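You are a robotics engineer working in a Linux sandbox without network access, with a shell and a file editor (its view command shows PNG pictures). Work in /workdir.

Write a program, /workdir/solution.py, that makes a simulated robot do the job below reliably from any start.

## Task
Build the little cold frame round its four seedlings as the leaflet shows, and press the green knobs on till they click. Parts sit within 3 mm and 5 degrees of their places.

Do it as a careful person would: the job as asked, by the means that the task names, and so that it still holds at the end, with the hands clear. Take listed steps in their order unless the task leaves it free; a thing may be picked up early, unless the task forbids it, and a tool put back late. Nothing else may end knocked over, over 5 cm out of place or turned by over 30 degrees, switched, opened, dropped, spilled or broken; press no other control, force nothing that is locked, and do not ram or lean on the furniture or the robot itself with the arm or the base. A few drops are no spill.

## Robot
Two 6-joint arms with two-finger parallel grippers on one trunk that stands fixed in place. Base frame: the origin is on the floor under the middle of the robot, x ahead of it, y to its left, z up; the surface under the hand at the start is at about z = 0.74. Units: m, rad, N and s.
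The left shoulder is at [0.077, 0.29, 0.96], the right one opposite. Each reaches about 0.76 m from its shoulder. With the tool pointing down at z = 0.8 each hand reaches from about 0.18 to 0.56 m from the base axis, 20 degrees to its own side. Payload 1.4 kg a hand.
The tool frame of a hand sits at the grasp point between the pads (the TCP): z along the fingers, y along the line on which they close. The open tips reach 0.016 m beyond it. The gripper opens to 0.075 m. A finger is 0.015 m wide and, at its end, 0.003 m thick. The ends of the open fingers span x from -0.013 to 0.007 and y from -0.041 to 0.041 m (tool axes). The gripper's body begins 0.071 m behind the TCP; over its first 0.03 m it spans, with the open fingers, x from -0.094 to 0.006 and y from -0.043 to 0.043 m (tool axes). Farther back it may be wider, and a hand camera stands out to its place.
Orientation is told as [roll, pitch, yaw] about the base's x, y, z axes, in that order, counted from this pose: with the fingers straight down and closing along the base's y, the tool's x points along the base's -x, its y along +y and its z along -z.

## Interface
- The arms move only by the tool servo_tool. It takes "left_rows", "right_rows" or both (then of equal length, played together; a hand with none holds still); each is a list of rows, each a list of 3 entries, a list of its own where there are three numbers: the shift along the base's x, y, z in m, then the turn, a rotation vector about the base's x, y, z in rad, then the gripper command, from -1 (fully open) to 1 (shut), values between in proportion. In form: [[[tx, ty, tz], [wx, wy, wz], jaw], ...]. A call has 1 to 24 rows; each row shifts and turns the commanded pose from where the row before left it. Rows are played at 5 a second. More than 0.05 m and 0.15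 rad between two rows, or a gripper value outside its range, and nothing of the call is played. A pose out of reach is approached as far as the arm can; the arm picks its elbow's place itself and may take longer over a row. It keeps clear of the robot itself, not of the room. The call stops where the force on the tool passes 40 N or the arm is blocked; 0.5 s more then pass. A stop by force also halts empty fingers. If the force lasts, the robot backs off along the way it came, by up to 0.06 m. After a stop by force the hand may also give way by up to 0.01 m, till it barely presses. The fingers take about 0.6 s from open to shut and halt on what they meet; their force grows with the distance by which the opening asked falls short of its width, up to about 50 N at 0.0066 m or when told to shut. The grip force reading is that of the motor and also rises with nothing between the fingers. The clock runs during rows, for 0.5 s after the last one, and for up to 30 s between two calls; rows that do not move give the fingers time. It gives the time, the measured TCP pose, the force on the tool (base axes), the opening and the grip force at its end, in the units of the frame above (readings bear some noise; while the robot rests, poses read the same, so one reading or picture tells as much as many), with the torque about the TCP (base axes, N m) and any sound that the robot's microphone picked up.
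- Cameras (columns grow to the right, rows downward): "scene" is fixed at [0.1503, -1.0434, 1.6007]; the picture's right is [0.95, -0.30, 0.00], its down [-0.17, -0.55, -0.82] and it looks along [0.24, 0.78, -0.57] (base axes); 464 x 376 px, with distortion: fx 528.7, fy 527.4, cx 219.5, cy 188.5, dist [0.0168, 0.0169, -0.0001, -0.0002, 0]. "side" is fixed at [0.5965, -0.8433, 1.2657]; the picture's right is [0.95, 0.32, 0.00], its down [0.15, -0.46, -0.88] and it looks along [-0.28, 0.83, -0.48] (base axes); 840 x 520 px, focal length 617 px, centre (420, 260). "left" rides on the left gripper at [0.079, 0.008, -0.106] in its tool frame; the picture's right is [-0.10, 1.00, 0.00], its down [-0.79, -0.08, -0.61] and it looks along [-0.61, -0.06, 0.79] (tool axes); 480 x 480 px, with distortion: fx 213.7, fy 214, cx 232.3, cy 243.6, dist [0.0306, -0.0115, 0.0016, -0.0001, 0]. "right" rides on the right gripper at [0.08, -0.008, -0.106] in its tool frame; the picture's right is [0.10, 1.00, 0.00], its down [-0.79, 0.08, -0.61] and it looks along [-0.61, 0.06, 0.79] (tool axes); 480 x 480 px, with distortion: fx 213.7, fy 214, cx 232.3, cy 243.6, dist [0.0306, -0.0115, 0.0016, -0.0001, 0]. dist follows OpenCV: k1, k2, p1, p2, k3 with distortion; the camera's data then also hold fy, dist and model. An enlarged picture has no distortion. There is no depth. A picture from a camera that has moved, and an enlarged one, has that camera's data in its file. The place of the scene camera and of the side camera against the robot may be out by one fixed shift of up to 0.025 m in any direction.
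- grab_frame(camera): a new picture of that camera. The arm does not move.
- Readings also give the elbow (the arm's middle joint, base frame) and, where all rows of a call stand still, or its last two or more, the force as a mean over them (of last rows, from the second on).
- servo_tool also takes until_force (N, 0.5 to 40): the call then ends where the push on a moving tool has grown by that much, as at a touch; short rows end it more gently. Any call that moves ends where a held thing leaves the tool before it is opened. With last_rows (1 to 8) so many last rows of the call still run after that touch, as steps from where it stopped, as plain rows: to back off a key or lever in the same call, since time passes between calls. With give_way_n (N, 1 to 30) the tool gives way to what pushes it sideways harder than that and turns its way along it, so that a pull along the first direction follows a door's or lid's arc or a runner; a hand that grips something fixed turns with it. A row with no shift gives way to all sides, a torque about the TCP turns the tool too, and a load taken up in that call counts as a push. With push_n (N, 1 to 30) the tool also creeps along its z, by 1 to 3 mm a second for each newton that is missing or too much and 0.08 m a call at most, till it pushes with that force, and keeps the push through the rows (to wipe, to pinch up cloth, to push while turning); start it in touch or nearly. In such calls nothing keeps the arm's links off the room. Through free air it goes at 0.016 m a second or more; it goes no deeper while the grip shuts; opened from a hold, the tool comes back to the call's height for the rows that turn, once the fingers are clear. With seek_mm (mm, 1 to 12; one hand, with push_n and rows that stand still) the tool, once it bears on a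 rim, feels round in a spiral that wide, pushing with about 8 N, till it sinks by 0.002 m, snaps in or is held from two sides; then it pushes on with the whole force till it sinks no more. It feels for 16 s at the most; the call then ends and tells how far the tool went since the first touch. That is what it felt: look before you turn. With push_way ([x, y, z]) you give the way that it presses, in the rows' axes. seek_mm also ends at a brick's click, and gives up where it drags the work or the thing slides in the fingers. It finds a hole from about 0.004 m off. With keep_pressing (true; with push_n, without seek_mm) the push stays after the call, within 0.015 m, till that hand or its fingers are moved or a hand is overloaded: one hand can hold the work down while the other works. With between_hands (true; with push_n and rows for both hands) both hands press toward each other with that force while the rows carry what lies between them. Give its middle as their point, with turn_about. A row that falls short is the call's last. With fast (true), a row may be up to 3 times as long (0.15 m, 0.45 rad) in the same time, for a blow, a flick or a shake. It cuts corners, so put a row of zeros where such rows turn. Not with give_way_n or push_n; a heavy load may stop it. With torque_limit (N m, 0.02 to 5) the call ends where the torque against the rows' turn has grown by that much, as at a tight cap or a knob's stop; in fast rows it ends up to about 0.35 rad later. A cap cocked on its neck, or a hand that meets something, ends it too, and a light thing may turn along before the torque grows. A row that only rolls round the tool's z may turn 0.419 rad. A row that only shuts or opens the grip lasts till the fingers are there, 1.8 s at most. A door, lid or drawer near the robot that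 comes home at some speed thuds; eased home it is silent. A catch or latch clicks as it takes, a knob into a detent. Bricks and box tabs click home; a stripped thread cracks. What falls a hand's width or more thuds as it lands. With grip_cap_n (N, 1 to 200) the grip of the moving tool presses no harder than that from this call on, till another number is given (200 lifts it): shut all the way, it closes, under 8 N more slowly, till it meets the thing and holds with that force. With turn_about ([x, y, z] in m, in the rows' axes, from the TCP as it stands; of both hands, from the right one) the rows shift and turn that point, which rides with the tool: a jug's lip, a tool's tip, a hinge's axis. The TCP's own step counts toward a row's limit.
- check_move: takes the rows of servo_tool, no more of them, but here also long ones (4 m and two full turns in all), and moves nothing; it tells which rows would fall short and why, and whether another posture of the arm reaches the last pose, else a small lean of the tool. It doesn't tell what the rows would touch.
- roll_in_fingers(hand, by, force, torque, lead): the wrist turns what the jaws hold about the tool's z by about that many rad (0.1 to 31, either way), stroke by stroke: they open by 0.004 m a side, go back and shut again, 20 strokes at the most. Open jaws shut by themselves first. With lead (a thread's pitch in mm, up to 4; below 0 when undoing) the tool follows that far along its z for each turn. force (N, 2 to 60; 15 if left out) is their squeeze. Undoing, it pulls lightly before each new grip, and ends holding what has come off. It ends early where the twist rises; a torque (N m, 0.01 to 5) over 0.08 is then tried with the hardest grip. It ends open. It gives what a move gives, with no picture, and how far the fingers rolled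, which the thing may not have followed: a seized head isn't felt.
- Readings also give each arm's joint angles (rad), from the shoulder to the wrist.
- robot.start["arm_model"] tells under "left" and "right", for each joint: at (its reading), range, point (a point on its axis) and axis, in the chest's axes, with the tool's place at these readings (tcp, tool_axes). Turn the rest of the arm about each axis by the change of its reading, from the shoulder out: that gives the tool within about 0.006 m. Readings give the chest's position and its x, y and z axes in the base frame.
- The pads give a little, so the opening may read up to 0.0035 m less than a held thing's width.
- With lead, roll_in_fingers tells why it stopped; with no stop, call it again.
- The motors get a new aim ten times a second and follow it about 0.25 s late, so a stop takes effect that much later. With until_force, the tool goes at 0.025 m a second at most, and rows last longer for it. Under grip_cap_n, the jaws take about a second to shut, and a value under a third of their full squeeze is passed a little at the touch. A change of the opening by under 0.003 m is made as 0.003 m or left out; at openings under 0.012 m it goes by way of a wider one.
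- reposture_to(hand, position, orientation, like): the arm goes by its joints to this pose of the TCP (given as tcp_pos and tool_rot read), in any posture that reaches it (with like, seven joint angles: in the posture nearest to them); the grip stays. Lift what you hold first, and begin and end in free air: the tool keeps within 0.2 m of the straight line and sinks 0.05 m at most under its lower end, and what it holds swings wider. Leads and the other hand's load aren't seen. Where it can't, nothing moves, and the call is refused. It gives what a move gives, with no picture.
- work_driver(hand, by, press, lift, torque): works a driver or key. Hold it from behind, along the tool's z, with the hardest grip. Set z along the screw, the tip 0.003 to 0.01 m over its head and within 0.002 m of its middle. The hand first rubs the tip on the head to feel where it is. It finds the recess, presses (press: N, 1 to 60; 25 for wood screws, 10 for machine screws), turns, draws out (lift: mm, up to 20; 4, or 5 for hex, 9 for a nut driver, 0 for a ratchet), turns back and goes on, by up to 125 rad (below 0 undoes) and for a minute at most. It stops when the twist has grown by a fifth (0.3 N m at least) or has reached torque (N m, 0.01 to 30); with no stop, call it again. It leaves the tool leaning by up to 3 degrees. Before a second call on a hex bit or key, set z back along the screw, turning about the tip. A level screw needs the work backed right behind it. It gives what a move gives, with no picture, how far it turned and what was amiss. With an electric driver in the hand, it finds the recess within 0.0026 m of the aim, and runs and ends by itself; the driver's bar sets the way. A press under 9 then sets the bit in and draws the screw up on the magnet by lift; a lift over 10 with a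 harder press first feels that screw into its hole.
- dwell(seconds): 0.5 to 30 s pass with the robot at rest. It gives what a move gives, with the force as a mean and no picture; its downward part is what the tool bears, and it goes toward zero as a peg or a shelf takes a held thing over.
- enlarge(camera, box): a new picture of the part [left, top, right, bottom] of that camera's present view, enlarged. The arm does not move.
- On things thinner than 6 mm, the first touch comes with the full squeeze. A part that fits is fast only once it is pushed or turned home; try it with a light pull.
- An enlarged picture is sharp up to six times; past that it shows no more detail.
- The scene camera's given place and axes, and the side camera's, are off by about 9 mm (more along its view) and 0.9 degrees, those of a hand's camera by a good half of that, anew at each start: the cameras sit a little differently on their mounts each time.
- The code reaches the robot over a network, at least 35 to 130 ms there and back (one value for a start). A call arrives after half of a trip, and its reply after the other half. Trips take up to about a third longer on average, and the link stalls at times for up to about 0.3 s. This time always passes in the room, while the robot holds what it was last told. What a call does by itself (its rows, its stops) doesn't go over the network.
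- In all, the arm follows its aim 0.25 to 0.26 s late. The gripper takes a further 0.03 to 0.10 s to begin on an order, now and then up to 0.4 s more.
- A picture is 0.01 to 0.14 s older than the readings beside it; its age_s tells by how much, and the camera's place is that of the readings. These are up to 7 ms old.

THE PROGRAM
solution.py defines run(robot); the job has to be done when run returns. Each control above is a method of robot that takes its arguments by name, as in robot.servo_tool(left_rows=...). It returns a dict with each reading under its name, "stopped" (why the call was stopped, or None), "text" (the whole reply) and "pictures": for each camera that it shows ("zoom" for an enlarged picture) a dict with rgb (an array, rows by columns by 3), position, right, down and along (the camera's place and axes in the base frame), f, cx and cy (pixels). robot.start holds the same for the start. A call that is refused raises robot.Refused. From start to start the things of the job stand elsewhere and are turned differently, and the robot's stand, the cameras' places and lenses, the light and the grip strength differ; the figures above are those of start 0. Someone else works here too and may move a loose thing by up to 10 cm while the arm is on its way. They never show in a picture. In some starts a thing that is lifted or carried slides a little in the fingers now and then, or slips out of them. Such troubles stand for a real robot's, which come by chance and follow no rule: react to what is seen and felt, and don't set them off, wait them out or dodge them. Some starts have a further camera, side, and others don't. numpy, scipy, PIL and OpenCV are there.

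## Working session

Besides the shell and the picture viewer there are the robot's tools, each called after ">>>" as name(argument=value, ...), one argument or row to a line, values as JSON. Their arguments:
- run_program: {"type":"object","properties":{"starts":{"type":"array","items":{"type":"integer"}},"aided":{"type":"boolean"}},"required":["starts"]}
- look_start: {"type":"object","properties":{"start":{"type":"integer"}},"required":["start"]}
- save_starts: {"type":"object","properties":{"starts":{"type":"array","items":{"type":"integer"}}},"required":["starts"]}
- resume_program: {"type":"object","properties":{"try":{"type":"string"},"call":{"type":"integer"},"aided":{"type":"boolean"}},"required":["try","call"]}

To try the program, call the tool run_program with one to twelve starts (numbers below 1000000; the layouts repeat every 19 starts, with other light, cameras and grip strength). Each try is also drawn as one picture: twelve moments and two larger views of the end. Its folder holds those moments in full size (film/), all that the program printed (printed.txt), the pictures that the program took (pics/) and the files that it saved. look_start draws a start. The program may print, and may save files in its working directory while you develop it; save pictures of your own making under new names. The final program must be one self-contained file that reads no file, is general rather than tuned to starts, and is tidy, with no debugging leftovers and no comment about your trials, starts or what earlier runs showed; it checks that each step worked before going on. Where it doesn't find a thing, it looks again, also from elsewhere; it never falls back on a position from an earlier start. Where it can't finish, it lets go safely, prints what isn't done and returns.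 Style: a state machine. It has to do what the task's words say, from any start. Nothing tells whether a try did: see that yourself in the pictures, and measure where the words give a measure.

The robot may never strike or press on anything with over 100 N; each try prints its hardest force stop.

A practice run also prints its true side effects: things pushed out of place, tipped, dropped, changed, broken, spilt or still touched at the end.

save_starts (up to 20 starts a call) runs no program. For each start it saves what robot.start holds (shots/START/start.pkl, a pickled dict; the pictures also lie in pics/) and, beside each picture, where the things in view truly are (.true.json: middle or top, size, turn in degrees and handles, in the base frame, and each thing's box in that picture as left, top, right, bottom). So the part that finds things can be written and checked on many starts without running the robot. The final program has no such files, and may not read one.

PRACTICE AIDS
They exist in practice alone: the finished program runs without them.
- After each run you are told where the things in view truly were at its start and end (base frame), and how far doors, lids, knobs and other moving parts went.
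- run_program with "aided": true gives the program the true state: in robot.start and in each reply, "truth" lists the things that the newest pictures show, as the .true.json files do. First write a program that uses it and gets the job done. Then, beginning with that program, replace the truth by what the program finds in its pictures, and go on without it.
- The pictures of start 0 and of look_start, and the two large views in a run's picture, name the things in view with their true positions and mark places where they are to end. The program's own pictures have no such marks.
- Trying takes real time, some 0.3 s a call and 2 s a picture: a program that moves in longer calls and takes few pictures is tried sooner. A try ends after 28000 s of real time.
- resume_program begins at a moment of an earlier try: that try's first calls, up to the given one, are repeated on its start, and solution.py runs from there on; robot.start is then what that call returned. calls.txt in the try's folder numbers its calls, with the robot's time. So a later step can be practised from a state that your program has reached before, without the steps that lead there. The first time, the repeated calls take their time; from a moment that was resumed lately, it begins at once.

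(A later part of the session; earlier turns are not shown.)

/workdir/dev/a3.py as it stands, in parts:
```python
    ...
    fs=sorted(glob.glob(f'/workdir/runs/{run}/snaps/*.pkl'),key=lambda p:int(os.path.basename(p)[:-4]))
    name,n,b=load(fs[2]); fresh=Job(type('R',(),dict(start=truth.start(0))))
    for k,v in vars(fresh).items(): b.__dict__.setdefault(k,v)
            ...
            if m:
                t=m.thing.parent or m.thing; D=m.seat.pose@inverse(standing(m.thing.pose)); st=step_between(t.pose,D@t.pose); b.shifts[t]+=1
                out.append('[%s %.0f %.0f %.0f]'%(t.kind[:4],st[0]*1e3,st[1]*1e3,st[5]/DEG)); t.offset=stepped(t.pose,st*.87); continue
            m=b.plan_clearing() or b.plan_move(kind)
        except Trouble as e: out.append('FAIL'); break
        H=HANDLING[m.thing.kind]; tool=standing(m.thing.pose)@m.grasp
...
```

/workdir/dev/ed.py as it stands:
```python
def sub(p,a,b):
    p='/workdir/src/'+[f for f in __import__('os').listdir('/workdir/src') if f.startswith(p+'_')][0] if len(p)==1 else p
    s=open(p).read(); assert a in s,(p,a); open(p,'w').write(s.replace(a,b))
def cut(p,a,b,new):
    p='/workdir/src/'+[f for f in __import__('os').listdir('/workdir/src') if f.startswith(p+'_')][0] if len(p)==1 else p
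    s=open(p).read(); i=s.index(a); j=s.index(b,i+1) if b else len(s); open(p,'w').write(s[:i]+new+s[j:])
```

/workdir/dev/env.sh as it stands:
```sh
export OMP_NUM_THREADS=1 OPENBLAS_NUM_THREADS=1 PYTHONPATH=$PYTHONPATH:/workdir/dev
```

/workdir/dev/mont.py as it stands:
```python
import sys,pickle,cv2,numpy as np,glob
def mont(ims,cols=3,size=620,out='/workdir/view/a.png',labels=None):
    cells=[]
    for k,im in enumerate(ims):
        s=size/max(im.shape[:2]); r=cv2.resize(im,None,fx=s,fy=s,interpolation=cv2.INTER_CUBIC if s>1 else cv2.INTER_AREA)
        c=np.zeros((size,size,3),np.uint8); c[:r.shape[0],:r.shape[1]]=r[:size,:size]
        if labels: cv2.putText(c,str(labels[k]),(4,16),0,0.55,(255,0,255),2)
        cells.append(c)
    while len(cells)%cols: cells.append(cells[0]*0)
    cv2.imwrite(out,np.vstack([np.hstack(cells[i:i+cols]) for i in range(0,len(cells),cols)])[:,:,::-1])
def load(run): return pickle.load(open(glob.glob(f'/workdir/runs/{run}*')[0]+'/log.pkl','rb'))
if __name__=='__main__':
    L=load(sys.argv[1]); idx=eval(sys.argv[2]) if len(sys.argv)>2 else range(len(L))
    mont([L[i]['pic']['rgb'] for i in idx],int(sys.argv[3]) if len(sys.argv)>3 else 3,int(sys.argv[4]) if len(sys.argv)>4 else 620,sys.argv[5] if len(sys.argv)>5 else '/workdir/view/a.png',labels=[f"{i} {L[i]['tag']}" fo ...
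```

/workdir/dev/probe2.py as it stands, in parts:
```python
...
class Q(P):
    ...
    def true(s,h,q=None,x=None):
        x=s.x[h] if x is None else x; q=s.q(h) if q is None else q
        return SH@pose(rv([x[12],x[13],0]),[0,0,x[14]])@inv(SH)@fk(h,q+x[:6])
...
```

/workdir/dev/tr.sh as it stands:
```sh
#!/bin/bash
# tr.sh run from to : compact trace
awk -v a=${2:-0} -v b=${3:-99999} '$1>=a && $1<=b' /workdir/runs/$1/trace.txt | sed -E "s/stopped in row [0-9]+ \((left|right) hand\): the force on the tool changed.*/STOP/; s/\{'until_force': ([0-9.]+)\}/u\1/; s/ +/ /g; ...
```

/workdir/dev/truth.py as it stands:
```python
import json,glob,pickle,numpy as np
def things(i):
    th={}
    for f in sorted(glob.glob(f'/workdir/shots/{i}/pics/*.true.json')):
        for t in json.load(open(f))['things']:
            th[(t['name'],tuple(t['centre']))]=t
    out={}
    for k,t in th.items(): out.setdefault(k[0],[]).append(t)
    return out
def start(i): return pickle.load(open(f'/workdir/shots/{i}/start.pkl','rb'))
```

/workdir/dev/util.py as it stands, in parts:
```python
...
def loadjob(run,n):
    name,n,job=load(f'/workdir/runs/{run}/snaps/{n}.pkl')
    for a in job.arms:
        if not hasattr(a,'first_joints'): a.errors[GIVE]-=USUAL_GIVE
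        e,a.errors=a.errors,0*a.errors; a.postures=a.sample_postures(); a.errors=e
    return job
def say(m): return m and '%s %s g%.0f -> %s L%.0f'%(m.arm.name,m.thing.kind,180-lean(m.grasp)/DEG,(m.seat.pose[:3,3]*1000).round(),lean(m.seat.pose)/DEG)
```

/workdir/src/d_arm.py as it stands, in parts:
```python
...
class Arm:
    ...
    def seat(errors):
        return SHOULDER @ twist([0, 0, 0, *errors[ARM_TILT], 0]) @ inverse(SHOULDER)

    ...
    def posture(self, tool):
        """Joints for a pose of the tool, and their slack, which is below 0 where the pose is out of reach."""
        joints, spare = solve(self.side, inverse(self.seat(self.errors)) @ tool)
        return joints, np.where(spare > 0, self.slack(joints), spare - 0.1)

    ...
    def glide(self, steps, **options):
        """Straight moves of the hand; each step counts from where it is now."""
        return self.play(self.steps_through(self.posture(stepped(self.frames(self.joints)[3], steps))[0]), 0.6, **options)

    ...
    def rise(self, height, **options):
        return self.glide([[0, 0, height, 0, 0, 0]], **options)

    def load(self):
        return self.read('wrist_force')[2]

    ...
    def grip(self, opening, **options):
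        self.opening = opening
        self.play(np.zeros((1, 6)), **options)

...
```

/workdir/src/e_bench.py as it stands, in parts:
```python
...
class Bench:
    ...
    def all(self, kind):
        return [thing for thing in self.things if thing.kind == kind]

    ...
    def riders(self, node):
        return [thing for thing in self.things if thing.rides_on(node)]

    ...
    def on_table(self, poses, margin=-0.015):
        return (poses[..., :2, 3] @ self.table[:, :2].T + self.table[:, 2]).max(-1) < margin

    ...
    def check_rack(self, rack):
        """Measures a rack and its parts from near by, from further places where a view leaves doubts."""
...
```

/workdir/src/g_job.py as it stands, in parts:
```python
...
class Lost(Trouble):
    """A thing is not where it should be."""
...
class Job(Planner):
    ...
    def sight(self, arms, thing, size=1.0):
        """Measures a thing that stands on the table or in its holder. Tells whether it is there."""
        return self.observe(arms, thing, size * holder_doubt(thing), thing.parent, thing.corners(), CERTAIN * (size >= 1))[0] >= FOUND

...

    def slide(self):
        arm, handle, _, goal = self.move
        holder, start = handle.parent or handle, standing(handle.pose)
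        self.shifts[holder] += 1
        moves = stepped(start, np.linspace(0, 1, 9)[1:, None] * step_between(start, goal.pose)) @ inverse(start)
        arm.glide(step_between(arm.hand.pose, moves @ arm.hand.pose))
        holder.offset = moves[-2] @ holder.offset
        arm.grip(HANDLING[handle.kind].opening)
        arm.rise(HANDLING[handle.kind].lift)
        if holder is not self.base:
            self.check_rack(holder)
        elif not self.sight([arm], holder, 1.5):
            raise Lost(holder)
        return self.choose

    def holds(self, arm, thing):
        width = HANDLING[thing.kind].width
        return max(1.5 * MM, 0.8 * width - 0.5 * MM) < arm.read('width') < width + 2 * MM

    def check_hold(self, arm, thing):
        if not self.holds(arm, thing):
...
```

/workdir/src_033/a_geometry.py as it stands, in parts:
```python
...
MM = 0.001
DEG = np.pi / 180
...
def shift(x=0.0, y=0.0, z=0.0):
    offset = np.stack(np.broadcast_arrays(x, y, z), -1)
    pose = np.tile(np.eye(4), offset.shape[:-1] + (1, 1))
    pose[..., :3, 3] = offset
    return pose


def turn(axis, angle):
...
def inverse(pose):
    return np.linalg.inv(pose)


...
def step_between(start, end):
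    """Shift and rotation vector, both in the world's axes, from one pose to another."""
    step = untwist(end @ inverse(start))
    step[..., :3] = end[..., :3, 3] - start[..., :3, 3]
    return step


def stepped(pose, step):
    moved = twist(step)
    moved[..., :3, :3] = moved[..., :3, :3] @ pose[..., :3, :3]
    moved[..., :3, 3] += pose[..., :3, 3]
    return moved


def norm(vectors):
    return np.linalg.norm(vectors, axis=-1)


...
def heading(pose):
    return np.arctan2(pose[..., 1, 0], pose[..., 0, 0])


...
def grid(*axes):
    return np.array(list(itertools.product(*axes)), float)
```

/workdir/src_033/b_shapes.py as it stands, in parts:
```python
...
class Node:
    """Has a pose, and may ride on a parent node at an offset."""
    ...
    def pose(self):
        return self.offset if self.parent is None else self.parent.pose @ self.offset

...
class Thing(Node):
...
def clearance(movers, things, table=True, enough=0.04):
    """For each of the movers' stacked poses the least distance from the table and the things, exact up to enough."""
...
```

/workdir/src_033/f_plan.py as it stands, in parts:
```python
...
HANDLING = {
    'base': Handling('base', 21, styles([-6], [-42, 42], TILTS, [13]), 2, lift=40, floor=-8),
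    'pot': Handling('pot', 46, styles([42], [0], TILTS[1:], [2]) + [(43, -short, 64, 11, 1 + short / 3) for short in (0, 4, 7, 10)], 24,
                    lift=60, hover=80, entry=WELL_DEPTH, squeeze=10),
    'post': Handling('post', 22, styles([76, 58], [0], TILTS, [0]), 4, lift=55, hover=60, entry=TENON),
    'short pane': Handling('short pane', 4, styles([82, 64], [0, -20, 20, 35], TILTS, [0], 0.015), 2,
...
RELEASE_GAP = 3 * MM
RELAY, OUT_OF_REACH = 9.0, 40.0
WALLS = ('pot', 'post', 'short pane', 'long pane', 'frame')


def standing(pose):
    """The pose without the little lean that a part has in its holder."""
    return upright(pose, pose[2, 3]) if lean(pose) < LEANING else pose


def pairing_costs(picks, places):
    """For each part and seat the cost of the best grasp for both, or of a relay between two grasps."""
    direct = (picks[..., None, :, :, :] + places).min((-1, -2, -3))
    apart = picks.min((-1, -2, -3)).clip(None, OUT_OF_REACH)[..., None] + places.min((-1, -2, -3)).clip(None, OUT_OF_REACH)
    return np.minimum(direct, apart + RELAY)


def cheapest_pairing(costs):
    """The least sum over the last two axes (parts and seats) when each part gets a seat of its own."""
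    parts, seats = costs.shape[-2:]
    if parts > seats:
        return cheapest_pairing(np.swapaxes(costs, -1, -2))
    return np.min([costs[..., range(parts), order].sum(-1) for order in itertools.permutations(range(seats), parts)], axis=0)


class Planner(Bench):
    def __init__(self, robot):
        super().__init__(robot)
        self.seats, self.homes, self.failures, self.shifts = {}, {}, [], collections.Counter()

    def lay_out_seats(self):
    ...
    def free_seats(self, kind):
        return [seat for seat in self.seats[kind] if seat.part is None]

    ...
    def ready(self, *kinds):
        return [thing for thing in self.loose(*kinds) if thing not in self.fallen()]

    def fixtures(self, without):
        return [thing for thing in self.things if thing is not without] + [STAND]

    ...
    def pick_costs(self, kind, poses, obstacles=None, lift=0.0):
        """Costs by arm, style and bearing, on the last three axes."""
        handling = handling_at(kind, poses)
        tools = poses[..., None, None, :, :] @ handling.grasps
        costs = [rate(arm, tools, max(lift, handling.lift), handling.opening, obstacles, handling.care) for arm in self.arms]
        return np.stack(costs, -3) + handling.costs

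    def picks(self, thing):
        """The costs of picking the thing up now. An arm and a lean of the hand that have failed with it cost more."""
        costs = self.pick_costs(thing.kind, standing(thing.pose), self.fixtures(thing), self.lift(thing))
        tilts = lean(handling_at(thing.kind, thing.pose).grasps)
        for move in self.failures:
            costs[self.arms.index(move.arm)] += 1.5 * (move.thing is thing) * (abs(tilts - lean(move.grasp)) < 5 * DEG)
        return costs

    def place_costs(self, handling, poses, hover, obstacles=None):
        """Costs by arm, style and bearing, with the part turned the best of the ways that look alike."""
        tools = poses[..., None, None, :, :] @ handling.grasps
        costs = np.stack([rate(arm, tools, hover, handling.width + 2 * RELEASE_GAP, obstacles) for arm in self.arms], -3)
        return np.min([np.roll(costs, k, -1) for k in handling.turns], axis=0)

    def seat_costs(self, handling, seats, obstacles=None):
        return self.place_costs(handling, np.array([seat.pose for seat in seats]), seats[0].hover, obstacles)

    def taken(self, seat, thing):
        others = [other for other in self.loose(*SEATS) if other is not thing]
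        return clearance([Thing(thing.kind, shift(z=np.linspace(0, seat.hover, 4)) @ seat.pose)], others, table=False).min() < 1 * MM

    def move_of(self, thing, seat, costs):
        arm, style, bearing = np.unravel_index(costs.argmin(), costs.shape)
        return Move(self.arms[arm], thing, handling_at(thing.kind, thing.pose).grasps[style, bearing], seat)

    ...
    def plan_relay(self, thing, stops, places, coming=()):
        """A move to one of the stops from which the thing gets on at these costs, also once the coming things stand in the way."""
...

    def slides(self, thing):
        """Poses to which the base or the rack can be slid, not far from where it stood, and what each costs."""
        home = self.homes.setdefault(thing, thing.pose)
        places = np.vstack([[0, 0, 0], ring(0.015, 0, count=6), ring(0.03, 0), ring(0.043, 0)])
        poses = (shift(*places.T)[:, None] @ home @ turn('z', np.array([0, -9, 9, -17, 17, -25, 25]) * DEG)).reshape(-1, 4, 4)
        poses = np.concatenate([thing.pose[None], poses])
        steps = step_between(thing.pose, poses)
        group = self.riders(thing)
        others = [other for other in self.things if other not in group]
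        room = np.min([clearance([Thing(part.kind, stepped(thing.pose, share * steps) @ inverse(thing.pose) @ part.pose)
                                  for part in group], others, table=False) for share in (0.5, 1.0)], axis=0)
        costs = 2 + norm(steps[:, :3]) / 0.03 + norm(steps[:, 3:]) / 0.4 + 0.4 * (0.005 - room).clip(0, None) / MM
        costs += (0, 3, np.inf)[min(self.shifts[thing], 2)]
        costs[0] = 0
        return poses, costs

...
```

```bash
cd /workdir/dev; . ./env.sh; W=170 bash tr.sh 034_start51 564 583; cat > t1.py <<'E'
from util import *
for n in (564,577,582,626,660,693):
    job=loadjob('034_start51',n); a,b=job.arms
    rack,=job.all('pane rack')
    print(n,'rack',(rack.pose[:2,3]*1000).round(),round(heading(rack.pose)/DEG), (step_between(job.homes[rack],rack.pose)*[1000,1000,1000,57,57,57]).round(1), job.shifts[rack])
    if n==577:
        m=job.move; D=m.seat.pose@inverse(standing(m.thing.pose)); print(' planned',(step_between(job.homes[rack],D@rack.pose)*[1000,1000,1000,57,57,57]).round(1))
    for t in job.riders(rack)[1:]:
        H=HANDLING[t.kind]
        J,sl=a.posture(shift(z=np.array([0,.04]))[:,None,None]@standing(t.pose)@H.grasps); sl=sl.min(0)
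        print('  ',t.kind,(t.pose[:2,3]*1000).round(),job.pick_costs(t.kind,standing(t.pose)).min(),job.picks(t).min(),sl.max().round(3))
E
python t1.py; grep -n "^57[0-9] \|^58[0-2] " /workdir/runs/034_start51/glides.txt
```

```text
564 fit 142 inspect pot [0.87 0.93 0.8 0.86 0.8 0.88] base 0.6/0.1 hand 0.7/0.1 hand 0.5/0.2 pot 0.3/0.2
564 fit 143 inspect pot [0.84 0.93 0.8 0.86 0.8 0.88] base 0.0/0.0 hand 0.1/0.0 hand 0.0/0.0 pot 0.4/0.3
564 fit 144 inspect pot [0.87 0.93 0.8 0.86 0.81 0.88] base 0.0/0.0 hand 0.0/0.0 hand 0.0/0.0 pot 0.6/0.7
564 fit 145 inspect pot [0.82 0.93 0.8 0.86 0.8 0.88] base 0.0/0.0 hand 0.0/0.0 hand 0.0/0.0 pot 0.4/0.4
564 fit 146 inspect post [0.87 0.93 0.81 0.82 0.89] base 0.2/0.0 hand 0.3/0.1 hand 0.4/0.1 post 0.5/0.4
564 fit 147 inspect post [0.85 0.94 0.84 0.87 0.88] base 0.2/0.0 hand 0.3/0.0 hand 0.3/0.1 post 0.2/0.1
564 fit 148 inspect post [0.86 0.94 0.87 0.84 0.89] base 0.1/0.0 hand 0.0/0.0 hand 0.0/0.0 post 0.5/1.5
564 fit 149 inspect post [0.91 0.96 0.86 0.87 0.85] base 0.2/0.0 hand 0.5/0.0 hand 0.1/0.0 post 0.4/0.2
564 STATE choose
564 STATE grasp left short pane [541.56 353.34 745.73] to [536. 329. 746.] tilt 20
566 fit 150 sight short pane [0.67 0.86] pane 1.3/0.2 hand 0.8/0.1 short 0.8/0.6
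567 l 3 rows u12 at [542.0, 355.2, 830.7] F [-0.8, 0.6, 0.3] w 20.2 g 0.0 
568 l 1 rows u12 at [542.0, 355.3, 829.5] F [-0.7, -0.5, -0.6] w 20.2 g 0.1 
569 l 1 rows u12 at [542.4, 357.3, 828.9] F [-0.1, -0.5, -0.3] w 20.2 g 0.1 
570 l 1 rows u12 at [542.0, 356.6, 827.4] F [0.8, 0.4, -0.6] w 20.2 g 0.0 
571 fit 151 sight short pane [0.59 0.88] pane 0.8/0.1 hand 1.2/0.2 short 0.0/0.1
572 l 1 rows u12 at [543.1, 356.7, 829.7] F [-0.7, 0.3, -1.2] w 20.2 g 0.0 
573 l 1 rows u12 at [542.8, 356.4, 830.0] F [-0.9, -0.6, -1.5] w 20.2 g 0.1 
574 l 1 rows u12 at [543.0, 356.3, 831.2] F [-0.6, 0.2, -0.9] w 20.2 g 0.1 
575 l 1 rows u12 at [542.7, 357.3, 831.2] F [-0.1, 0.1, -1.1] w 20.2 g 0.0 
576 fit 152 sight short pane [0.58 0.89] pane 0.8/0.1 hand 0.4/0.2 short 0.0/0.0
577 l 1 rows {'grip_cap_n': 200} at [543.1, 357.5, 833.6] F [-0.5, 0.1, 2.0] w 2.9 g 57.1 
577 STATE slide
579 l 1 rows {} at [537.7, 334.0, 834.1] F [-0.5, 0.2, 0.1] w 19.9 g 0.1 
582 fit 153 check_rack pane rack [0.79] pane 7.5/1.8
582 fit 154 check_rack pane rack [0.78] pane 0.0/0.0
582 fit 155 check_rack short pane [0.6] short 4.8/3.7
582 fit 156 check_rack short pane [0.69] short 0.5/0.1
582 fit 157 check_rack long pane [0.75] long 0.7/2.6
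582 fit 158 check_rack long pane [0.74] long 0.7/0.3
582 STATE choose
582 STATE grasp left short pane [536.24 332.99 746.4 ] to [481. -23. 762.] tilt 40
564 rack [601. 362.] -82 [ 0.  0.  0.  0.  0. -0.] 0
   short pane [542. 353.] 0.3447526254552723 0.3447526254552723 0.279
   short pane [581. 359.] inf inf -0.105
   long pane [621. 364.] inf inf -0.143
   long pane [660. 370.] inf inf -0.182
577 rack [600. 362.] -82 [-1.1  0.2  0.   0.   0.   0. ] 0
 planned [-14.6   0.6  -0.1   0.    0.   25. ]
   short pane [540. 353.] 0.33332424597986055 0.33332424597986055 0.287
   short pane [580. 359.] inf inf -0.104
   long pane [620. 365.] inf inf -0.142
   long pane [659. 370.] inf inf -0.181
582 rack [585. 369.] -58 [-15.8   7.4   0.7   0.    0.   23.6] 1
   short pane [536. 333.] 0.23315333353729634 0.23315333353729634 0.556
   short pane [568. 358.] 0.4463173518225504 0.4463173518225504 0.412
   long pane [603. 379.] 1.179157839034456 1.4297524979152105 0.149
   long pane [637. 400.] inf inf -0.124
626 rack [584. 369.] -58 [-16.8   7.9   0.7   0.    0.   23.7] 1
   short pane [567. 359.] 0.4326880409183696 0.4326880409183696 0.416
   long pane [602. 380.] 1.136835177852166 1.3874298367329203 0.156
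   long pane [636. 401.] inf inf -0.123
660 rack [584. 369.] -58 [-16.6   7.3   0.7   0.    0.   23.7] 1
   long pane [602. 379.] 1.1337437326522142 1.384338391532951 0.157
   long pane [636. 400.] inf inf -0.123
693 rack [585. 368.] -58 [-16.3   6.8   0.7   0.    0.   23.6] 1
   long pane [636. 399.] inf inf -0.123
229:570 -1 0 0.28 -0.97 0.3 -1.79 -2.48 1.65 -0.27 -0.73 -1.0 -3.78 -1.59 0.05
230:572 -1 0 0.66 0.28 3.26 -1.56 -5.67 6.53 1.65 0.26 2.18 1.52 -9.77 5.64
231:573 -1 0 -0.7 0.02 0.43 -2.17 2.86 0.61 -0.66 -0.58 -0.04 -0.45 3.01 4.64
232:574 -1 0 -0.24 0.42 0.45 -1.86 0.75 -2.63 -0.04 -0.01 0.99 -0.15 0.99 -0.0
233:575 -1 0 -0.2 0.42 0.05 -1.75 0.06 -2.63 0.07 1.45 -0.0 0.13 -0.98 3.0
234:578 -1 0 -4.92 -24.22 -0.12 0.0 -0.0 438.54 -5.78 -21.95 0.1 -0.06 2.76 430.39
235:580 -1 0 0.0 0.0 35.0 0.0 0.0 0.0 1.0 0.07 32.08 -0.38 0.61 1.88
```

```bash
cd /workdir/dev; . ./env.sh; cat > t1.py <<'E'
from util import *
job=loadjob('034_start51',564); a,b=job.arms
rack,=job.all('pane rack')
print(a.errors*1000)
racks,eff=job.slides(rack)
t=job.riders(rack)[-1]
H=HANDLING[t.kind]
P=job.pick_costs(t.kind,racks@t.offset).min((1,2,3))
J,sl=a.posture(shift(z=np.array([0,.04]))[:,None,None,None]@(racks@t.offset)[:,None,None]@H.grasps); sl=sl.min(0).max((1,2))
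for k in np.argsort(-sl)[:25]:
    print((step_between(rack.pose,racks[k])*[1000,1000,1000,57,57,57]).round(),'%.1f %.2f %.3f'%(eff[k],P[k],sl[k]))
for t in job.things: 
    if t.parent is None: print(t.kind,(t.pose[:2,3]*1000).round(),round(heading(t.pose)/DEG))
E
python t1.py; ls /workdir/runs/034_start51 /workdir/shots/51/pics
```

```text
[ 3.58 -1.37  4.23 41.3  15.83 -1.71 -1.41 -0.18 -4.12 27.92 -5.08  7.51 -0.28 -2.28  1.75  1.31  8.84 -1.92 -2.16  0.48 -7.85]
[-37. -21.   0.   0.   0.  25.] 9.7 inf -0.101
[-43.   0.   0.   0.   0.  25.] 9.7 inf -0.105
[-21. -37.   0.   0.   0.  25.] 7.6 inf -0.109
[-43.   0.   0.   0.   0. -25.] 8.7 inf -0.110
[-37.  22.   0.   0.   0. -25.] 6.7 inf -0.111
[-26. -15.   0.   0.   0.  25.] 8.4 inf -0.114
[-30.   0.   0.   0.   0.  25.] 9.3 inf -0.116
[-15. -26.   0.   0.   0.  25.] 5.9 inf -0.119
[-37.  22.   0.   0.   0.  25.] 9.7 inf -0.120
[-37. -21.   0.   0.   0. -25.] 6.6 inf -0.120
[-30.   0.   0.   0.   0. -25.] 6.1 inf -0.122
[-26.  15.   0.   0.   0. -25.] 6.1 inf -0.123
[-37. -21.   0.   0.   0.  17.] 9.3 inf -0.124
[-21.  37.   0.   0.   0. -25.] 5.2 inf -0.124
[-26.  15.   0.   0.   0.  25.] 8.7 inf -0.126
[  0. -43.   0.   0.   0.  25.] 9.1 inf -0.127
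[-43.   0.   0.   0.   0.  17.] 9.3 inf -0.127
[-26. -15.   0.   0.   0. -25.] 5.9 inf -0.129
[-15.   0.   0.   0.   0.  25.] 3.6 inf -0.130
[ -7. -13.   0.   0.   0.  25.] 3.6 inf -0.131
[  0. -30.   0.   0.   0.  25.] 7.4 inf -0.131
[-43.   0.   0.   0.   0. -17.] 7.7 inf -0.131
[-15.  26.   0.   0.   0. -25.] 4.1 inf -0.132
[-21. -37.   0.   0.   0.  17.] 5.9 inf -0.132
[-37.  22.   0.   0.   0. -17.] 6.2 inf -0.134
base [468.  71.] 98
leaflet [725.  20.] 9
frame [408. 365.] 88
post rack [ 605. -207.] 5
pane rack [601. 362.] -82
lid [ 359. -126.] 98
lid [ 383. -252.] 38
knob [335.  80.] 0
knob [573. 247.] 0
knob [330. 213.] 0
knob [ 500. -190.] 0
/workdir/runs/034_start51:
cal.pkl
calls.txt
film
film.png
fits
glides.txt
pics
printed.txt
snaps
solution.py
trace.txt

/workdir/shots/51/pics:
000_left.json
000_left.png
000_left.true.json
000_right.json
000_right.png
000_right.true.json
000_scene.json
000_scene.png
000_scene.true.json
000_side.json
000_side.png
000_side.true.json
```

```bash
cd /workdir/dev; . ./env.sh; python - <<'E'
import json,glob
for s in (13,32,51,70,17,36):
    try: d=json.load(open(f'/workdir/shots/{s}/pics/000_scene.true.json'))
    except Exception as e: print(s,e); continue
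    L=d if isinstance(d,list) else d.get('things',d)
    print(s,[(t.get('name'),t.get('middle') or t.get('top'),t.get('turn_deg',t.get('turn'))) for t in L if 'pane' in t.get('name','')])
E
for r in 032_start32 033_start36; do grep "STATE grasp.*pane" /workdir/runs/$r/trace.txt | cut -c1-150; done; ls /workdir/runs | grep -E "start(13|32|51|108|17|36|112)$"
```

```text
13 [('short pane', None, None), ('short pane', None, None), ('long pane', None, None), ('long pane', None, None)]
32 [('short pane', None, None), ('short pane', None, None), ('long pane', None, None), ('long pane', None, None)]
51 [('short pane', None, None), ('short pane', None, None), ('long pane', None, None), ('long pane', None, None)]
70 [('short pane', None, None), ('short pane', None, None), ('long pane', None, None), ('long pane', None, None)]
17 [('short pane', None, None), ('short pane', None, None), ('long pane', None, None), ('long pane', None, None)]
36 [Errno 2] No such file or directory: '/workdir/shots/36/pics/000_scene.true.json'
 628  889.9 STATE grasp left short pane [527.8  274.83 744.37] to [524. 252. 745.] tilt 20
 641  915.0 STATE grasp left short pane [525.96 253.66 746.48] to [490. -19. 762.] tilt 50
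 695  983.7 STATE grasp left short pane [552.46 281.34 746.56] to [412. 153. 762.] tilt 20
 740 1042.7 STATE grasp left long pane [583.22 307.1  746.59] to [510.  94. 762.] tilt 30
 784 1104.2 STATE grasp left long pane [614.32 332.29 746.6 ] to [391.  39. 762.] tilt 30
009_start13
017_start13
021_start17
026_start17
026_start32
030_start108
030_start112
032_start32
033_start36
034_start51
```

View /workdir/shots/51/pics/000_left.png

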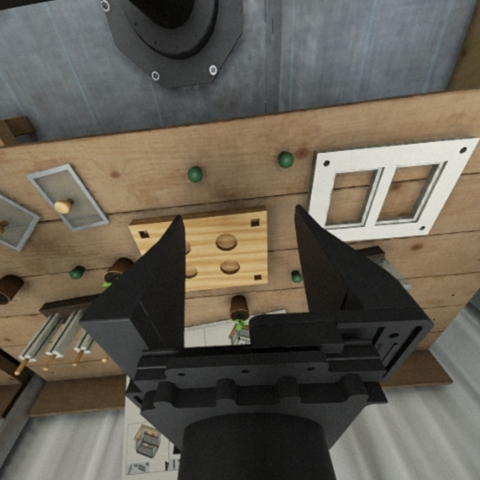

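```bash
cd /workdir/dev; . ./env.sh; python - <<'E'
import json,glob
for s in (13,32,51,70,17):
    d=json.load(open(f'/workdir/shots/{s}/pics/000_scene.true.json'))
    L=d if isinstance(d,list) else d.get('things',d)
    print(s,[{k:v for k,v in t.items() if k not in ('box','name','size','handles')} for t in L if 'long pane' in t.get('name','') or 'base' in t['name']])
E
cat /workdir/runs/034_start51/printed.txt | head; grep -m3 "check_rack pane" /workdir/runs/034_start51/trace.txt; head -30 /workdir/runs/034_start51/trace.txt | cut -c1-200
```

```text
13 [{'centre': [0.49, 0.07, 0.751], 'yaw': -90.0, 'tilt': 0, 'foot_top_z': [0.74, 0.762]}, {'centre': [0.623, 0.364, 0.791], 'yaw': -82.0, 'tilt': 2, 'foot_top_z': [0.746, 0.837]}, {'centre': [0.663, 0.37, 0.791], 'yaw': -82.0, 'tilt': 2, 'foot_top_z': [0.746, 0.837]}]
32 [{'centre': [0.49, 0.07, 0.751], 'yaw': -90.0, 'tilt': 0, 'foot_top_z': [0.74, 0.762]}, {'centre': [0.623, 0.364, 0.791], 'yaw': -82.0, 'tilt': 2, 'foot_top_z': [0.746, 0.837]}, {'centre': [0.663, 0.37, 0.791], 'yaw': -82.0, 'tilt': 2, 'foot_top_z': [0.746, 0.837]}]
51 [{'centre': [0.49, 0.07, 0.751], 'yaw': -90.0, 'tilt': 0, 'foot_top_z': [0.74, 0.762]}, {'centre': [0.623, 0.364, 0.791], 'yaw': -82.0, 'tilt': 2, 'foot_top_z': [0.746, 0.837]}, {'centre': [0.663, 0.37, 0.791], 'yaw': -82.0, 'tilt': 2, 'foot_top_z': [0.746, 0.837]}]
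70 [{'centre': [0.49, 0.07, 0.751], 'yaw': -90.0, 'tilt': 0, 'foot_top_z': [0.74, 0.762]}, {'centre': [0.623, 0.364, 0.791], 'yaw': -82.0, 'tilt': 2, 'foot_top_z': [0.746, 0.837]}, {'centre': [0.663, 0.37, 0.791], 'yaw': -82.0, 'tilt': 2, 'foot_top_z': [0.746, 0.837]}]
17 [{'centre': [0.489, 0.064, 0.751], 'yaw': -89.0, 'tilt': 0, 'foot_top_z': [0.74, 0.762]}, {'centre': [0.601, 0.297, 0.791], 'yaw': -73.0, 'tilt': 2, 'foot_top_z': [0.746, 0.837]}, {'centre': [0.639, 0.308, 0.791], 'yaw': -73.0, 'tilt': 2, 'foot_top_z': [0.746, 0.837]}]
693 choose trouble: no grasp gets a long pane to its place
717 choose trouble: no grasp gets a long pane to its place
745 choose trouble: no grasp gets a long pane to its place
777 choose trouble: no grasp gets a long pane to its place
809 choose trouble: no grasp gets a long pane to its place
841 choose trouble: no grasp gets a long pane to its place
873 choose trouble: no grasp gets a long pane to its place
905 choose trouble: no grasp gets a long pane to its place
937 choose trouble: no grasp gets a long pane to its place
969 choose trouble: no grasp gets a long pane to its place
  62  103.6   fit 8 check_rack pane rack [0.68] pane  1.8/0.4
  62  103.6   fit 9 check_rack pane rack [0.68] pane  0.0/0.0
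 582  636.1   fit 153 check_rack pane rack [0.79] pane  7.5/1.8
   0    0.0 STATE wake
   6    9.8     l 1 rows {} at [378.1, 233.6, 1041.8] F [-0.4, 0.5, 0.6] w 74.9 g 0.0  
  10   12.0   calibrate [2.1 2. ] [487.42  66.97]
  20   28.6   calibrate [2.2 2.9 1.4 0.8 0.9 2.5 1.6] [487.84  67.15]
  25   38.2     r 1 rows {} at [430.4, 52.9, 964.6] F [-0.7, -0.6, 0.7] w 74.9 g 0.1  
  29   40.6   calibrate [2.1 2.9 1.3 0.8 0.9 2.5 1.6 0.5 0.6] [488.5   69.09]
  39   58.0   calibrate [2.1 3.  1.3 0.8 0.9 2.5 1.6 1.2 1.7 2.3 3.1 1.4 2.  1.9] [488.39  69.18]
  40   62.8 STATE survey
  58   91.8   JUMP 1 find_again base [0.67] 0.3/0.0 [488.13  68.97 762.  ] [0. 0. 1.]
  58   91.8   spot leaflet [[725.0, 20.0]]
  58   91.8   spot frame [[408.0, 365.0]]
  58   91.8   spot post rack [[606.0, -206.0]]
  58   91.8   spot pane rack [[601.0, 360.0]]
  58   91.8   spot lid [[359.0, -126.0], [383.0, -252.0]]
  58   91.8   spot pot [[642.0, 118.0], [500.0, -97.0], [513.0, -333.0], [411.0, -397.0]]
  58   91.8   spot knob [[335.0, 80.0], [573.0, 247.0], [330.0, 213.0], [500.0, -190.0]]
  60  101.0   fit 2 check_rack post rack [0.98] post  1.5/0.9
  60  101.0   fit 3 check_rack post rack [0.98] post  0.0/0.0
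  60  101.0   fit 4 check_rack post [0.86] post 0.2/0.4
  60  101.0   fit 5 check_rack post [0.84] post 0.5/0.3
  60  101.0   fit 6 check_rack post [0.93] post 0.7/0.3
  60  101.0   fit 7 check_rack post [0.84] post 0.7/0.3
  62  103.6   fit 8 check_rack pane rack [0.68] pane  1.8/0.4
  62  103.6   fit 9 check_rack pane rack [0.68] pane  0.0/0.0
  62  103.6   fit 10 check_rack short pane [0.76] short 0.3/2.3
  62  103.6   fit 11 check_rack short pane [0.74] short 0.2/2.3
  62  103.6   fit 12 check_rack long pane [0.73] long  0.4/2.5
  62  103.6   fit 13 check_rack long pane [0.6] long  0.2/2.3
  62  103.6 STATE choose
  62  103.6 STATE grasp left base [488.13  68.97 762.  ] to [458.  69. 762.] tilt 20
```

View /workdir/runs/034_start51/film.png

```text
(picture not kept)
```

```bash
cd /workdir; cat src/a_geometry.py | sed -n 1,91p; grep -n "pane rack\|PANE_SLOTS\|SLOT_" src/b_shapes.py; cat dev/ed.py; sed -n 150,220p dev/suffix.py
```

```text
import collections
import itertools

import cv2
import numpy as np
from scipy.optimize import least_squares
from scipy.sparse.csgraph import dijkstra
from scipy.spatial import ConvexHull
from scipy.spatial.transform import Rotation

# ----------------------------------------------------------------------------
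# Poses: 4 x 4 matrices, single or stacked. Lengths are in metres.
# ----------------------------------------------------------------------------

MM = 0.001
DEG = np.pi / 180
TABLE = 0.74


def shift(x=0.0, y=0.0, z=0.0):
    offset = np.stack(np.broadcast_arrays(x, y, z), -1)
    pose = np.tile(np.eye(4), offset.shape[:-1] + (1, 1))
    pose[..., :3, 3] = offset
    return pose


def turn(axis, angle):
    i, j = {'x': (1, 2), 'y': (2, 0), 'z': (0, 1)}[axis]
    pose = np.tile(np.eye(4), np.shape(angle) + (1, 1))
    pose[..., i, i] = pose[..., j, j] = np.cos(angle)
    pose[..., j, i] = np.sin(angle)
    pose[..., i, j] = -np.sin(angle)
    return pose


def twist(step):
    """The pose that six numbers give: a shift and a rotation vector."""
    step = np.array(step, float)
    pose = shift(step[..., 0], step[..., 1], step[..., 2])
    pose[..., :3, :3] = Rotation.from_rotvec(step[..., 3:]).as_matrix()
    return pose


def untwist(pose):
    return np.concatenate([pose[..., :3, 3], Rotation.from_matrix(pose[..., :3, :3]).as_rotvec()], -1)


def inverse(pose):
    return np.linalg.inv(pose)


def carry(pose, points):
    return points @ np.swapaxes(pose[..., :3, :3], -1, -2) + pose[..., None, :3, 3]


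def step_between(start, end):
    """Shift and rotation vector, both in the world's axes, from one pose to another."""
    step = untwist(end @ inverse(start))
    step[..., :3] = end[..., :3, 3] - start[..., :3, 3]
    return step


def stepped(pose, step):
    moved = twist(step)
    moved[..., :3, :3] = moved[..., :3, :3] @ pose[..., :3, :3]
    moved[..., :3, 3] += pose[..., :3, 3]
    return moved


def norm(vectors):
    return np.linalg.norm(vectors, axis=-1)


def unit(vectors):
    return vectors / (norm(vectors)[..., None] + 1e-12)


def heading(pose):
    return np.arctan2(pose[..., 1, 0], pose[..., 0, 0])


def lean(pose):
    return np.arccos(np.clip(pose[..., 2, 2], -1, 1))


def upright(pose, height):
    return shift(pose[0, 3], pose[1, 3], height) @ turn('z', heading(pose))


def grid(*axes):
    return np.array(list(itertools.product(*axes)), float)
120:PANE_SLOTS = [-60, -20, 20, 60]
122:WELL_DEPTH, SLOT_FLOOR, SLOT_TOP, LEDGE = 10.0, 6.0, 24.0, 10.3
210:    edges = [outline(oblong(55, 75, SLOT_TOP)), outline(oblong(55, 75, 0), BLACK), uprights(oblong(55, 75, 0), SLOT_TOP)]
211:    edges += [line((-55, y + side, SLOT_TOP), (55, y + side, SLOT_TOP), ANY, 8) for y in PANE_SLOTS for side in (-2.65, 2.65)]
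212:    panes = np.vstack([grid(np.linspace(-1, 1, 4) * (80 if y > 0 else 50), [y], (30, 90)) for y in PANE_SLOTS])
215:    return Shape([block(55, 75, (0, SLOT_TOP))], edges, marks=marks, symmetry=2 * np.pi, spacing=15)
233:          'post rack': post_rack_shape(), 'pane rack': pane_rack_shape(), 'leaflet': leaflet_shape()}
def sub(p,a,b):
    p='/workdir/src/'+[f for f in __import__('os').listdir('/workdir/src') if f.startswith(p+'_')][0] if len(p)==1 else p
    s=open(p).read(); assert a in s,(p,a); open(p,'w').write(s.replace(a,b))
def cut(p,a,b,new):
    p='/workdir/src/'+[f for f in __import__('os').listdir('/workdir/src') if f.startswith(p+'_')][0] if len(p)==1 else p
    s=open(p).read(); i=s.index(a); j=s.index(b,i+1) if b else len(s); open(p,'w').write(s[:i]+new+s[j:])
        with open('glides.txt', 'a') as f: print(DEV['n'], self.side, int(bool(r)), *np.round(np.array(steps)[-1] * 1000, 2), *np.round(step_between(a, self.frames(self.joints)[3]) * 1000, 2), file=f)
        return r
    Arm.glide = noted_glide
    def note_cal(self, r, sightings, tips):
        trace('  calibrate', r.round(1), self.base.pose[:2, 3] * 1000)
        pickle.dump(([(a.name, q, s) for a, q, s in sightings], {a.name: t for a, t in tips.items()}, {a.name: a.given_mount for a in self.arms}), open('cal.pkl', 'wb'))
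    after('calibrate', note_cal)
    seek = Job.seek
    def noted_seek(self, thing, views, others):
        with open('fits/seek%d.pkl' % DEV['n'], 'wb') as f: Saver(f).dump((self, thing, views, others))
        r = seek(self, thing, views, others)
        trace('  seek', thing.kind, r, thing.pose[:3, 3] * 1000, 'lean %.0f' % (lean(thing.pose) / DEG), bool(thing.parent)); return r
    Job.seek = noted_seek
    take = Spots.take_best
    def noted_take(self, *a):
        r = take(self, *a); trace('  green', r[0] * 1000, '%.2f' % r[1]); return r
    Spots.take_best = noted_take
    after('spot', lambda self, r, kind, *a: trace('  spot', kind, [(t.pose[:2, 3] * 1000).round().tolist() for t in self.all(kind)]))


STATES = 'wake survey choose grasp slide carry insert press release verify recover relocate inspect give_up finish'.split()
STOP_AFTER, RESUME, AT, DROPS = [], None, None, {}


def run(robot):
    os.makedirs('fits', exist_ok=True); os.makedirs('snaps', exist_ok=True)
    DEV['out'] = open('trace.txt', 'w'); t0 = time.time()
    instrument()
    robot = Recorder(robot)
    if RESUME:
        name, DEV['n'], job = load(RESUME, robot)
        for arm in job.arms:
            if not hasattr(arm, 'first_joints'): arm.errors[GIVE] -= USUAL_GIVE; arm.first_joints = None
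            errors, arm.errors = arm.errors, 0 * arm.errors
            arm.postures = arm.sample_postures(); arm.errors = errors
        for k, v in dict(origin=None, anchor=None, troubles=[], surveys=1, surveyed=True, unpressed=[], failures=[], shifts=collections.Counter(), grooves=collections.defaultdict(float), lost=[], table=None, unchecked=[u for u in [['pot'], ['pot', 'post'], ['lid']] if not job.seats or job.free_seats(u[-1])]).items():
            job.__dict__.setdefault(k, v)
        for a in job.arms: a.__dict__.setdefault('heard', '')
        if job.table is None and job.all('leaflet'): job.outline_table()
        job.wake = getattr(job, AT or name)
    else:
        job = Job(robot)
    DEV['job'] = job
    try:
        job.run()
    except Exception:
        traceback.print_exc(file=sys.stdout, limit=-4)
    print('done', {k: sum(s.part is not None for s in v) for k, v in job.seats.items()}, 'real %.0f cpu %.0f' % (time.time() - t0, time.process_time()))
```

```bash
cd /workdir/dev; . ./env.sh; python - <<'E'
from ed import *
sub('f',"RELAY, OUT_OF_REACH = 9.0, 40.0\n","RELAY, ASTRAY, OUT_OF_REACH = 9.0, 18.0, 40.0\n")
sub('f','''def standing(pose):''','''def either_way(*sizes):
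    return [0, *sizes, *np.negative(sizes)]


# Slides in a holder's own axes: millimetres along x and y, and degrees. A pane can't drag its rack along the slot.
SLIDES = {'base': grid(either_way(14, 28, 42), either_way(14, 28, 42), either_way(9, 17, 25)),
          'pane rack': grid([0], either_way(14, 28, 42, 60, 80, 100), either_way(9, 17, 25, 34, 43, 52))}


def standing(pose):''')
sub('f',"self.seats, self.homes, self.failures, self.shifts = {}, {}, [], collections.Counter()\n","self.seats, self.failures, self.shifts = {}, [], collections.Counter()\n        self.ways_home = {}\n")
cut('f','    def slides(self, thing):',None,'''    def home(self, holder):
        """Where the base or the rack would stand if it had not been slid."""
        return holder.pose @ self.ways_home.get(holder, np.eye(4))

    def astray(self, holder, poses):
        """Whether the holder is too far from its home to be left at these poses."""
        steps = step_between(self.home(holder), poses)
        return (norm(steps[..., :3]) > 45 * MM) | (norm(steps[..., 3:]) > 27 * DEG)

    def slides(self, holder):
        """Poses to which the holder can be slid, its own first, and what each costs."""
        x, y, yaw = SLIDES[holder.kind].T
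        poses = holder.pose @ turn('z', yaw * DEG / 2) @ shift(x * MM, y * MM) @ turn('z', yaw * DEG / 2)
        steps = step_between(holder.pose, poses)
        group = self.riders(holder)
        others = [other for other in self.things if other not in group]
        room = np.min([clearance([Thing(part.kind, stepped(holder.pose, share * steps) @ inverse(holder.pose) @ part.pose)
                                  for part in group], others, table=False) for share in (1 / 3, 2 / 3, 1)], axis=0)
        costs = 2 + norm(steps[:, :3]) / 0.03 + norm(steps[:, 3:]) / 0.4 + 0.4 * (0.005 - room).clip(0, None) / MM
        costs += np.where(self.on_table(poses) & (self.shifts[holder] < 5), 3 * bool(self.shifts[holder]), np.inf)
        costs[0] = 0
        return poses, costs + ASTRAY * self.astray(holder, poses)

    def efforts(self, bases, racks):
        """What the posts, the panes and the frame would cost, for each pose of the base and each pose of the pane rack."""
        total = 0
        for kind in ('post', 'short pane', 'long pane', 'frame'):
            things, seats = self.ready(kind), self.free_seats(kind)
            if things and seats:
                sources = [racks @ thing.offset if thing.parent in self.all('pane rack') else thing.pose[None] for thing in things]
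                picks = self.pick_costs(kind, np.stack(np.broadcast_arrays(*sources), 1))
                places = self.place_costs(HANDLING[kind], bases[:, None] @ [seat.offset for seat in seats], seats[0].hover)
                total = total + cheapest_pairing(np.array([pairing_costs(picks, place) for place in places]))
        return total

    def plan_slide(self, kind):
        """A move that slides the empty base, or the rack by a pane: to bring parts and seats into easy reach, or back home."""
        rack, = self.all('pane rack')
        if len(self.riders(self.base)) == 1:
            holder, handles, (poses, costs), (racks, rack_costs) = self.base, [self.base], self.slides(self.base), self.slides(rack)
            costs += (self.efforts(poses, racks) + rack_costs).min(1)
        elif 'pane' in kind:
            holder, handles, (poses, costs) = rack, self.riders(rack)[1:], self.slides(rack)
            costs += self.efforts(self.base.pose[None], poses)[0]
        else:
            return None
        picks = {handle: self.picks(handle) for handle in handles}
        for pose in poses[np.argsort(costs)[:(costs < costs[0]).sum()]]:
            grips = {handle: cost + self.pick_costs(handle.kind, pose @ inverse(holder.pose) @ standing(handle.pose))
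                     for handle, cost in picks.items()}
            for handle in sorted(grips, key=lambda handle: grips[handle].min()):
                if np.isfinite(grips[handle].min()):
                    return self.move_of(handle, Node(pose), grips[handle])
        return self.plan_handle(rack, *handles) if holder is rack and len(handles) == 1 else None

    def plan_handle(self, rack, pane):
        """A move that puts the last pane into the nearest slot of a rack that is astray, to slide it back by."""
        stops = [stop for stop in self.stops(pane) if stop.parent is rack]
        nearest = min(stops, key=lambda stop: (self.home(rack) @ stop.offset)[0, 3])
        if self.astray(rack, rack.pose) and norm((nearest.pose - pane.pose)[:3, 3]) > 0.03:
            return self.plan_relay(pane, [nearest], np.zeros(1))
        return None
''')
cut('g','    def slide(self):','    def holds(','''    def slide(self):
        arm, handle, _, goal = self.move
        holder = handle.parent or handle
        start, home = holder.pose, self.home(holder)
        self.shifts[holder] += 1
        poses = stepped(start, np.linspace(0, 1, 11)[1:, None] * step_between(start, goal.pose))
        arm.glide(step_between(arm.hand.pose, poses @ inverse(start) @ arm.hand.pose))
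        holder.offset = poses[-2]
        arm.grip(HANDLING[handle.kind].opening)
        arm.rise(HANDLING[handle.kind].lift)
        try:
            if holder is not self.base:
                self.check_rack(holder)
            elif not self.sight([arm], holder, 1.5):
                raise Lost(holder)
        finally:
            self.ways_home[holder] = inverse(holder.pose) @ home
        return self.choose

''')
sub('suffix.py',"lost=[], table=None,","lost=[], ways_home={}, table=None,")
sub('a3.py',"D=m.seat.pose@inverse(standing(m.thing.pose)); st=step_between(t.pose,D@t.pose); b.shifts[t]+=1","st=step_between(t.pose,m.seat.pose); b.shifts[t]+=1; home=b.home(t)")
sub('a3.py',"t.offset=stepped(t.pose,st*.87); continue","t.offset=stepped(t.pose,st*.9); b.ways_home[t]=inverse(t.pose)@home; continue")
sub('a3.py',"name,n,b=load(fs[2]);","name,n,b=next(x for x in map(load,fs) if x[0]=='choose');")
sub('util.py',"    return job\n","    job.__dict__.setdefault('ways_home',{})\n    return job\n")
E
python a3.py 034_start51 033_start36
```

```text
Traceback (most recent call last):
  File "/workdir/dev/a3.py", line 6, in <module>
    name,n,b=next(x for x in map(load,fs) if x[0]=='choose'); fresh=Job(type('R',(),dict(start=truth.start(0))))
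             ~~~~^^^^^^^^^^^^^^^^^^^^^^^^^^^^^^^^^^^^^^^^^^^
StopIteration
```

```bash
cd /workdir/dev; . ./env.sh; sed -i "s/if x\[0\]=='choose'/if x[0]=='grasp'/" a3.py; (python a3.py 034_start51 034_start47 034_start48 034_start49 034_start50 034_start52 034_start53 033_start35 033_start36 033_start37 > /tmp/a.txt 2>&1 &  python a3.py 033_start{38,39,40,41,42,43,44,45,46} > /tmp/b.txt 2>&1; wait); cat /tmp/a.txt /tmp/b.txt
```

```text
start51 |pot [base -41 -9 25] CLEARl30 r30 r30 r20 l40 |post RELAYr40 r20 RELAYr40 l40 r50 r30 |shor [pane 0 0 52] l50 l20 |long l40 [pane -21 -19 -25] l30 |fram l20 |knob r40 l10 r20 l20 |lid l20 r30 42s
start47 |pot r30 r30 r60 l40 |post r50 RELAYr30 l20 r40 r20 |shor [pane 0 0 -25] l20 l20 |long RELAYl20:2.2/0.2 l40 l10 |fram l20 |knob l20 l20 r20 FAIL 26s
start48 |pot [base -15 -13 9] CLEARl0 CLEARl30 r40 l30 r30 r30 |post r50 RELAYr30 l10 r50 l40 |shor [pane -28 2 -25] l20 l20 |long l40 l20 |fram l20 |knob l30 l20 l20 l20 |lid l20 l30 48s
start49 |pot r30 r20 l20 r60 |post l40 r40 r30 r20 |shor [pane 0 0 -17] l30 l20 |long l30 l20 |fram l20 |knob l20 r40 l20 l30 |lid l20 r30 22s
start50 |pot [base -14 -1 9] CLEARl0 r20 r30 r20 r40 |post l40 r0 r20 r30 |shor [pane -14 4 -25] l40 l20 |long l30 l20 |fram l20 |knob r0 l0 r40 l40 |lid r30 r20 46s
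start52 |pot l40 r30 r50 l30 |post l50 l30 l40 r30 |shor [pane 0 0 -17] l20 l20 |long l30 l20 |fram l20 |knob l20 l0 l0 r20 |lid l20 l20 21s
start53 |pot r40 r30 RELAYr64:2.9/1.5 l20 l40 |post r50 l60 r40 r20 |shor [pane -28 2 -25] l20 l20 |long l20 l30 |fram l20 |knob l20 l20 l0 FAIL 28s
start35 |pot r30 r20 r20 r20 |post r50 r40 r10 r20 |shor l40 l20 |long l30 l10 |fram l10 |knob l10 l40 r20 FAIL 26s
start36 |pot [base -28 -2 9] CLEARl0 CLEARr20 r30 r30 l50 r20 |post RELAYr40 r20 RELAYr40 l50 r60 r40 |shor [pane -12 -7 25] l40 l20 |long l40 l30 |fram l20 |knob r40 l20 l0 r20 |lid l40 r40 51s
start37 |pot l40 l30 r30 r50 |post r50 RELAYr20 l10 l40 r30 |shor [pane 0 0 -25] l20 l20 |long l30 l20 |fram l20 |knob r50 l20 l40 l30 |lid l20 r40 17s
start38 |pot r20 r40 r20 r50 |post l30 r40 r10 r20 |shor [pane -27 6 -25] l30 l20 |long l30 l30 |fram l20 |knob r30 l20 l20 r30:2.3/0.5 |lid l20 r20 22s
start39 |pot CLEARl20 l40 r30 r40 r50 |post r50 l40 r20:2.5/0.2 RELAYr30 l40 |shor [pane 0 0 -17] l20 l20 |long l40:1.7/2.9 l20 |fram l20 |knob l20 l20 l20 FAIL 31s
start40 |pot CLEARl20 r20 r20 r30 r40 |post r30 r20 r10 r10 |shor l20 l20 |long l20 l10 |fram l0:2.3/0.3 |knob l40 l20 l20 FAIL 39s
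start41 |pot l20 l20 l30 r40 |post r30 l40 l30 l30 |shor [pane 0 0 -25] l20 l20 |long l10 l30 |fram l20 |knob l20 l20 l50 l20 |lid l20 l20 18s
start42 |pot [base -41 7 0] CLEARl0 r20 r20 r40 r30 |post r40 r10 r20 r30 |shor [pane 0 0 25] RELAYl20 r50 l20 |long l40 l30 |fram l40 |knob r30 l40 l20 r30 |lid r20 r20 37s
start43 |pot [base -28 14 -0] CLEARr0 CLEARr30 r20 r20 r30 r20 |post r40 r10 r20 r20 |shor l40:0.4/2.5 l20 |long l30 l20 |fram l10 |knob l20 r20 r20 r40 |lid r20 r20 46s
start44 |pot l0 r20 r20 r20 |post r50 r20 r20 r20 |shor l40 l20 |long l30 l10 |fram l0:2.0/0.7 |knob l40 r40 l0 FAIL 27s
start45 |pot l40 r20 r20 r40 |post r40 r40 r10 r20 |shor l20 l20 |long l10 l10 |fram l0 |knob l10 l30 l20 r30 |lid r20 r20 21s
start46 |pot r40 r30 l20 r40 |post r50 l40:1.8/3.3 r20 l40 |shor [pane 0 0 -17] l20 l20 |long l40:0.4/2.1 l30 |fram l20 |knob l20 l20 l0 FAIL 25s
```

```bash
cd /workdir/dev; . ./env.sh; sed -i "s/out.append('FAIL'); break/out.append('FAIL '+str(e)); Saver(open('\/tmp\/fail.pkl','wb')).dump(b); break/" a3.py; python a3.py 033_start35; cat > t1.py <<'E'
from util import *
b=load('/tmp/fail.pkl')
print([(t.pose[:3,3]*1000).round() for t in b.all('knob')],[ (t.pose[:3,3]*1000).round() for t in b.ready('knob')],[(s.pose[:3,3]*1000).round() for s in b.free_seats('knob')])
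t,=b.ready('knob'); s,=b.free_seats('knob')
print(b.picks(t).min(), b.seat_costs(HANDLING['knob'],[s],b.fixtures(t)).min(), b.taken(s,t))
E
python t1.py; grep "STATE grasp.*knob" /workdir/runs/033_start35/trace.txt | cut -c1-150
```

```text
start35 |pot r30 r20 r20 r20 |post r50 r40 r10 r20 |shor l40 l20 |long l30 l10 |fram l10 |knob l10 l40 r20 FAIL no grasp gets a knob to its place 25s
[array([269.,  11., 740.]), array([330.,  97., 870.]), array([519., 107., 870.]), array([337., -33., 870.])] [array([269.,  11., 740.])] [array([526., -23., 870.])]
inf 0.48337954850212234 False
  62  111.1 STATE grasp left knob [268.88  11.14 740.  ] to [450. 390. 740.] tilt 0
 543  704.7 STATE grasp right knob [240.39 150.51 740.  ] to [526. -23. 870.] tilt 30
 611  770.3 STATE grasp left knob [389.47 165.42 740.  ] to [520. 107. 870.] tilt 40
 672  832.9 STATE grasp left knob [450.37 390.11 739.15] to [331.  99. 870.] tilt 20
 700  865.7 STATE grasp right knob [ 452.77 -279.68  740.  ] to [338. -32. 870.] tilt 20
```

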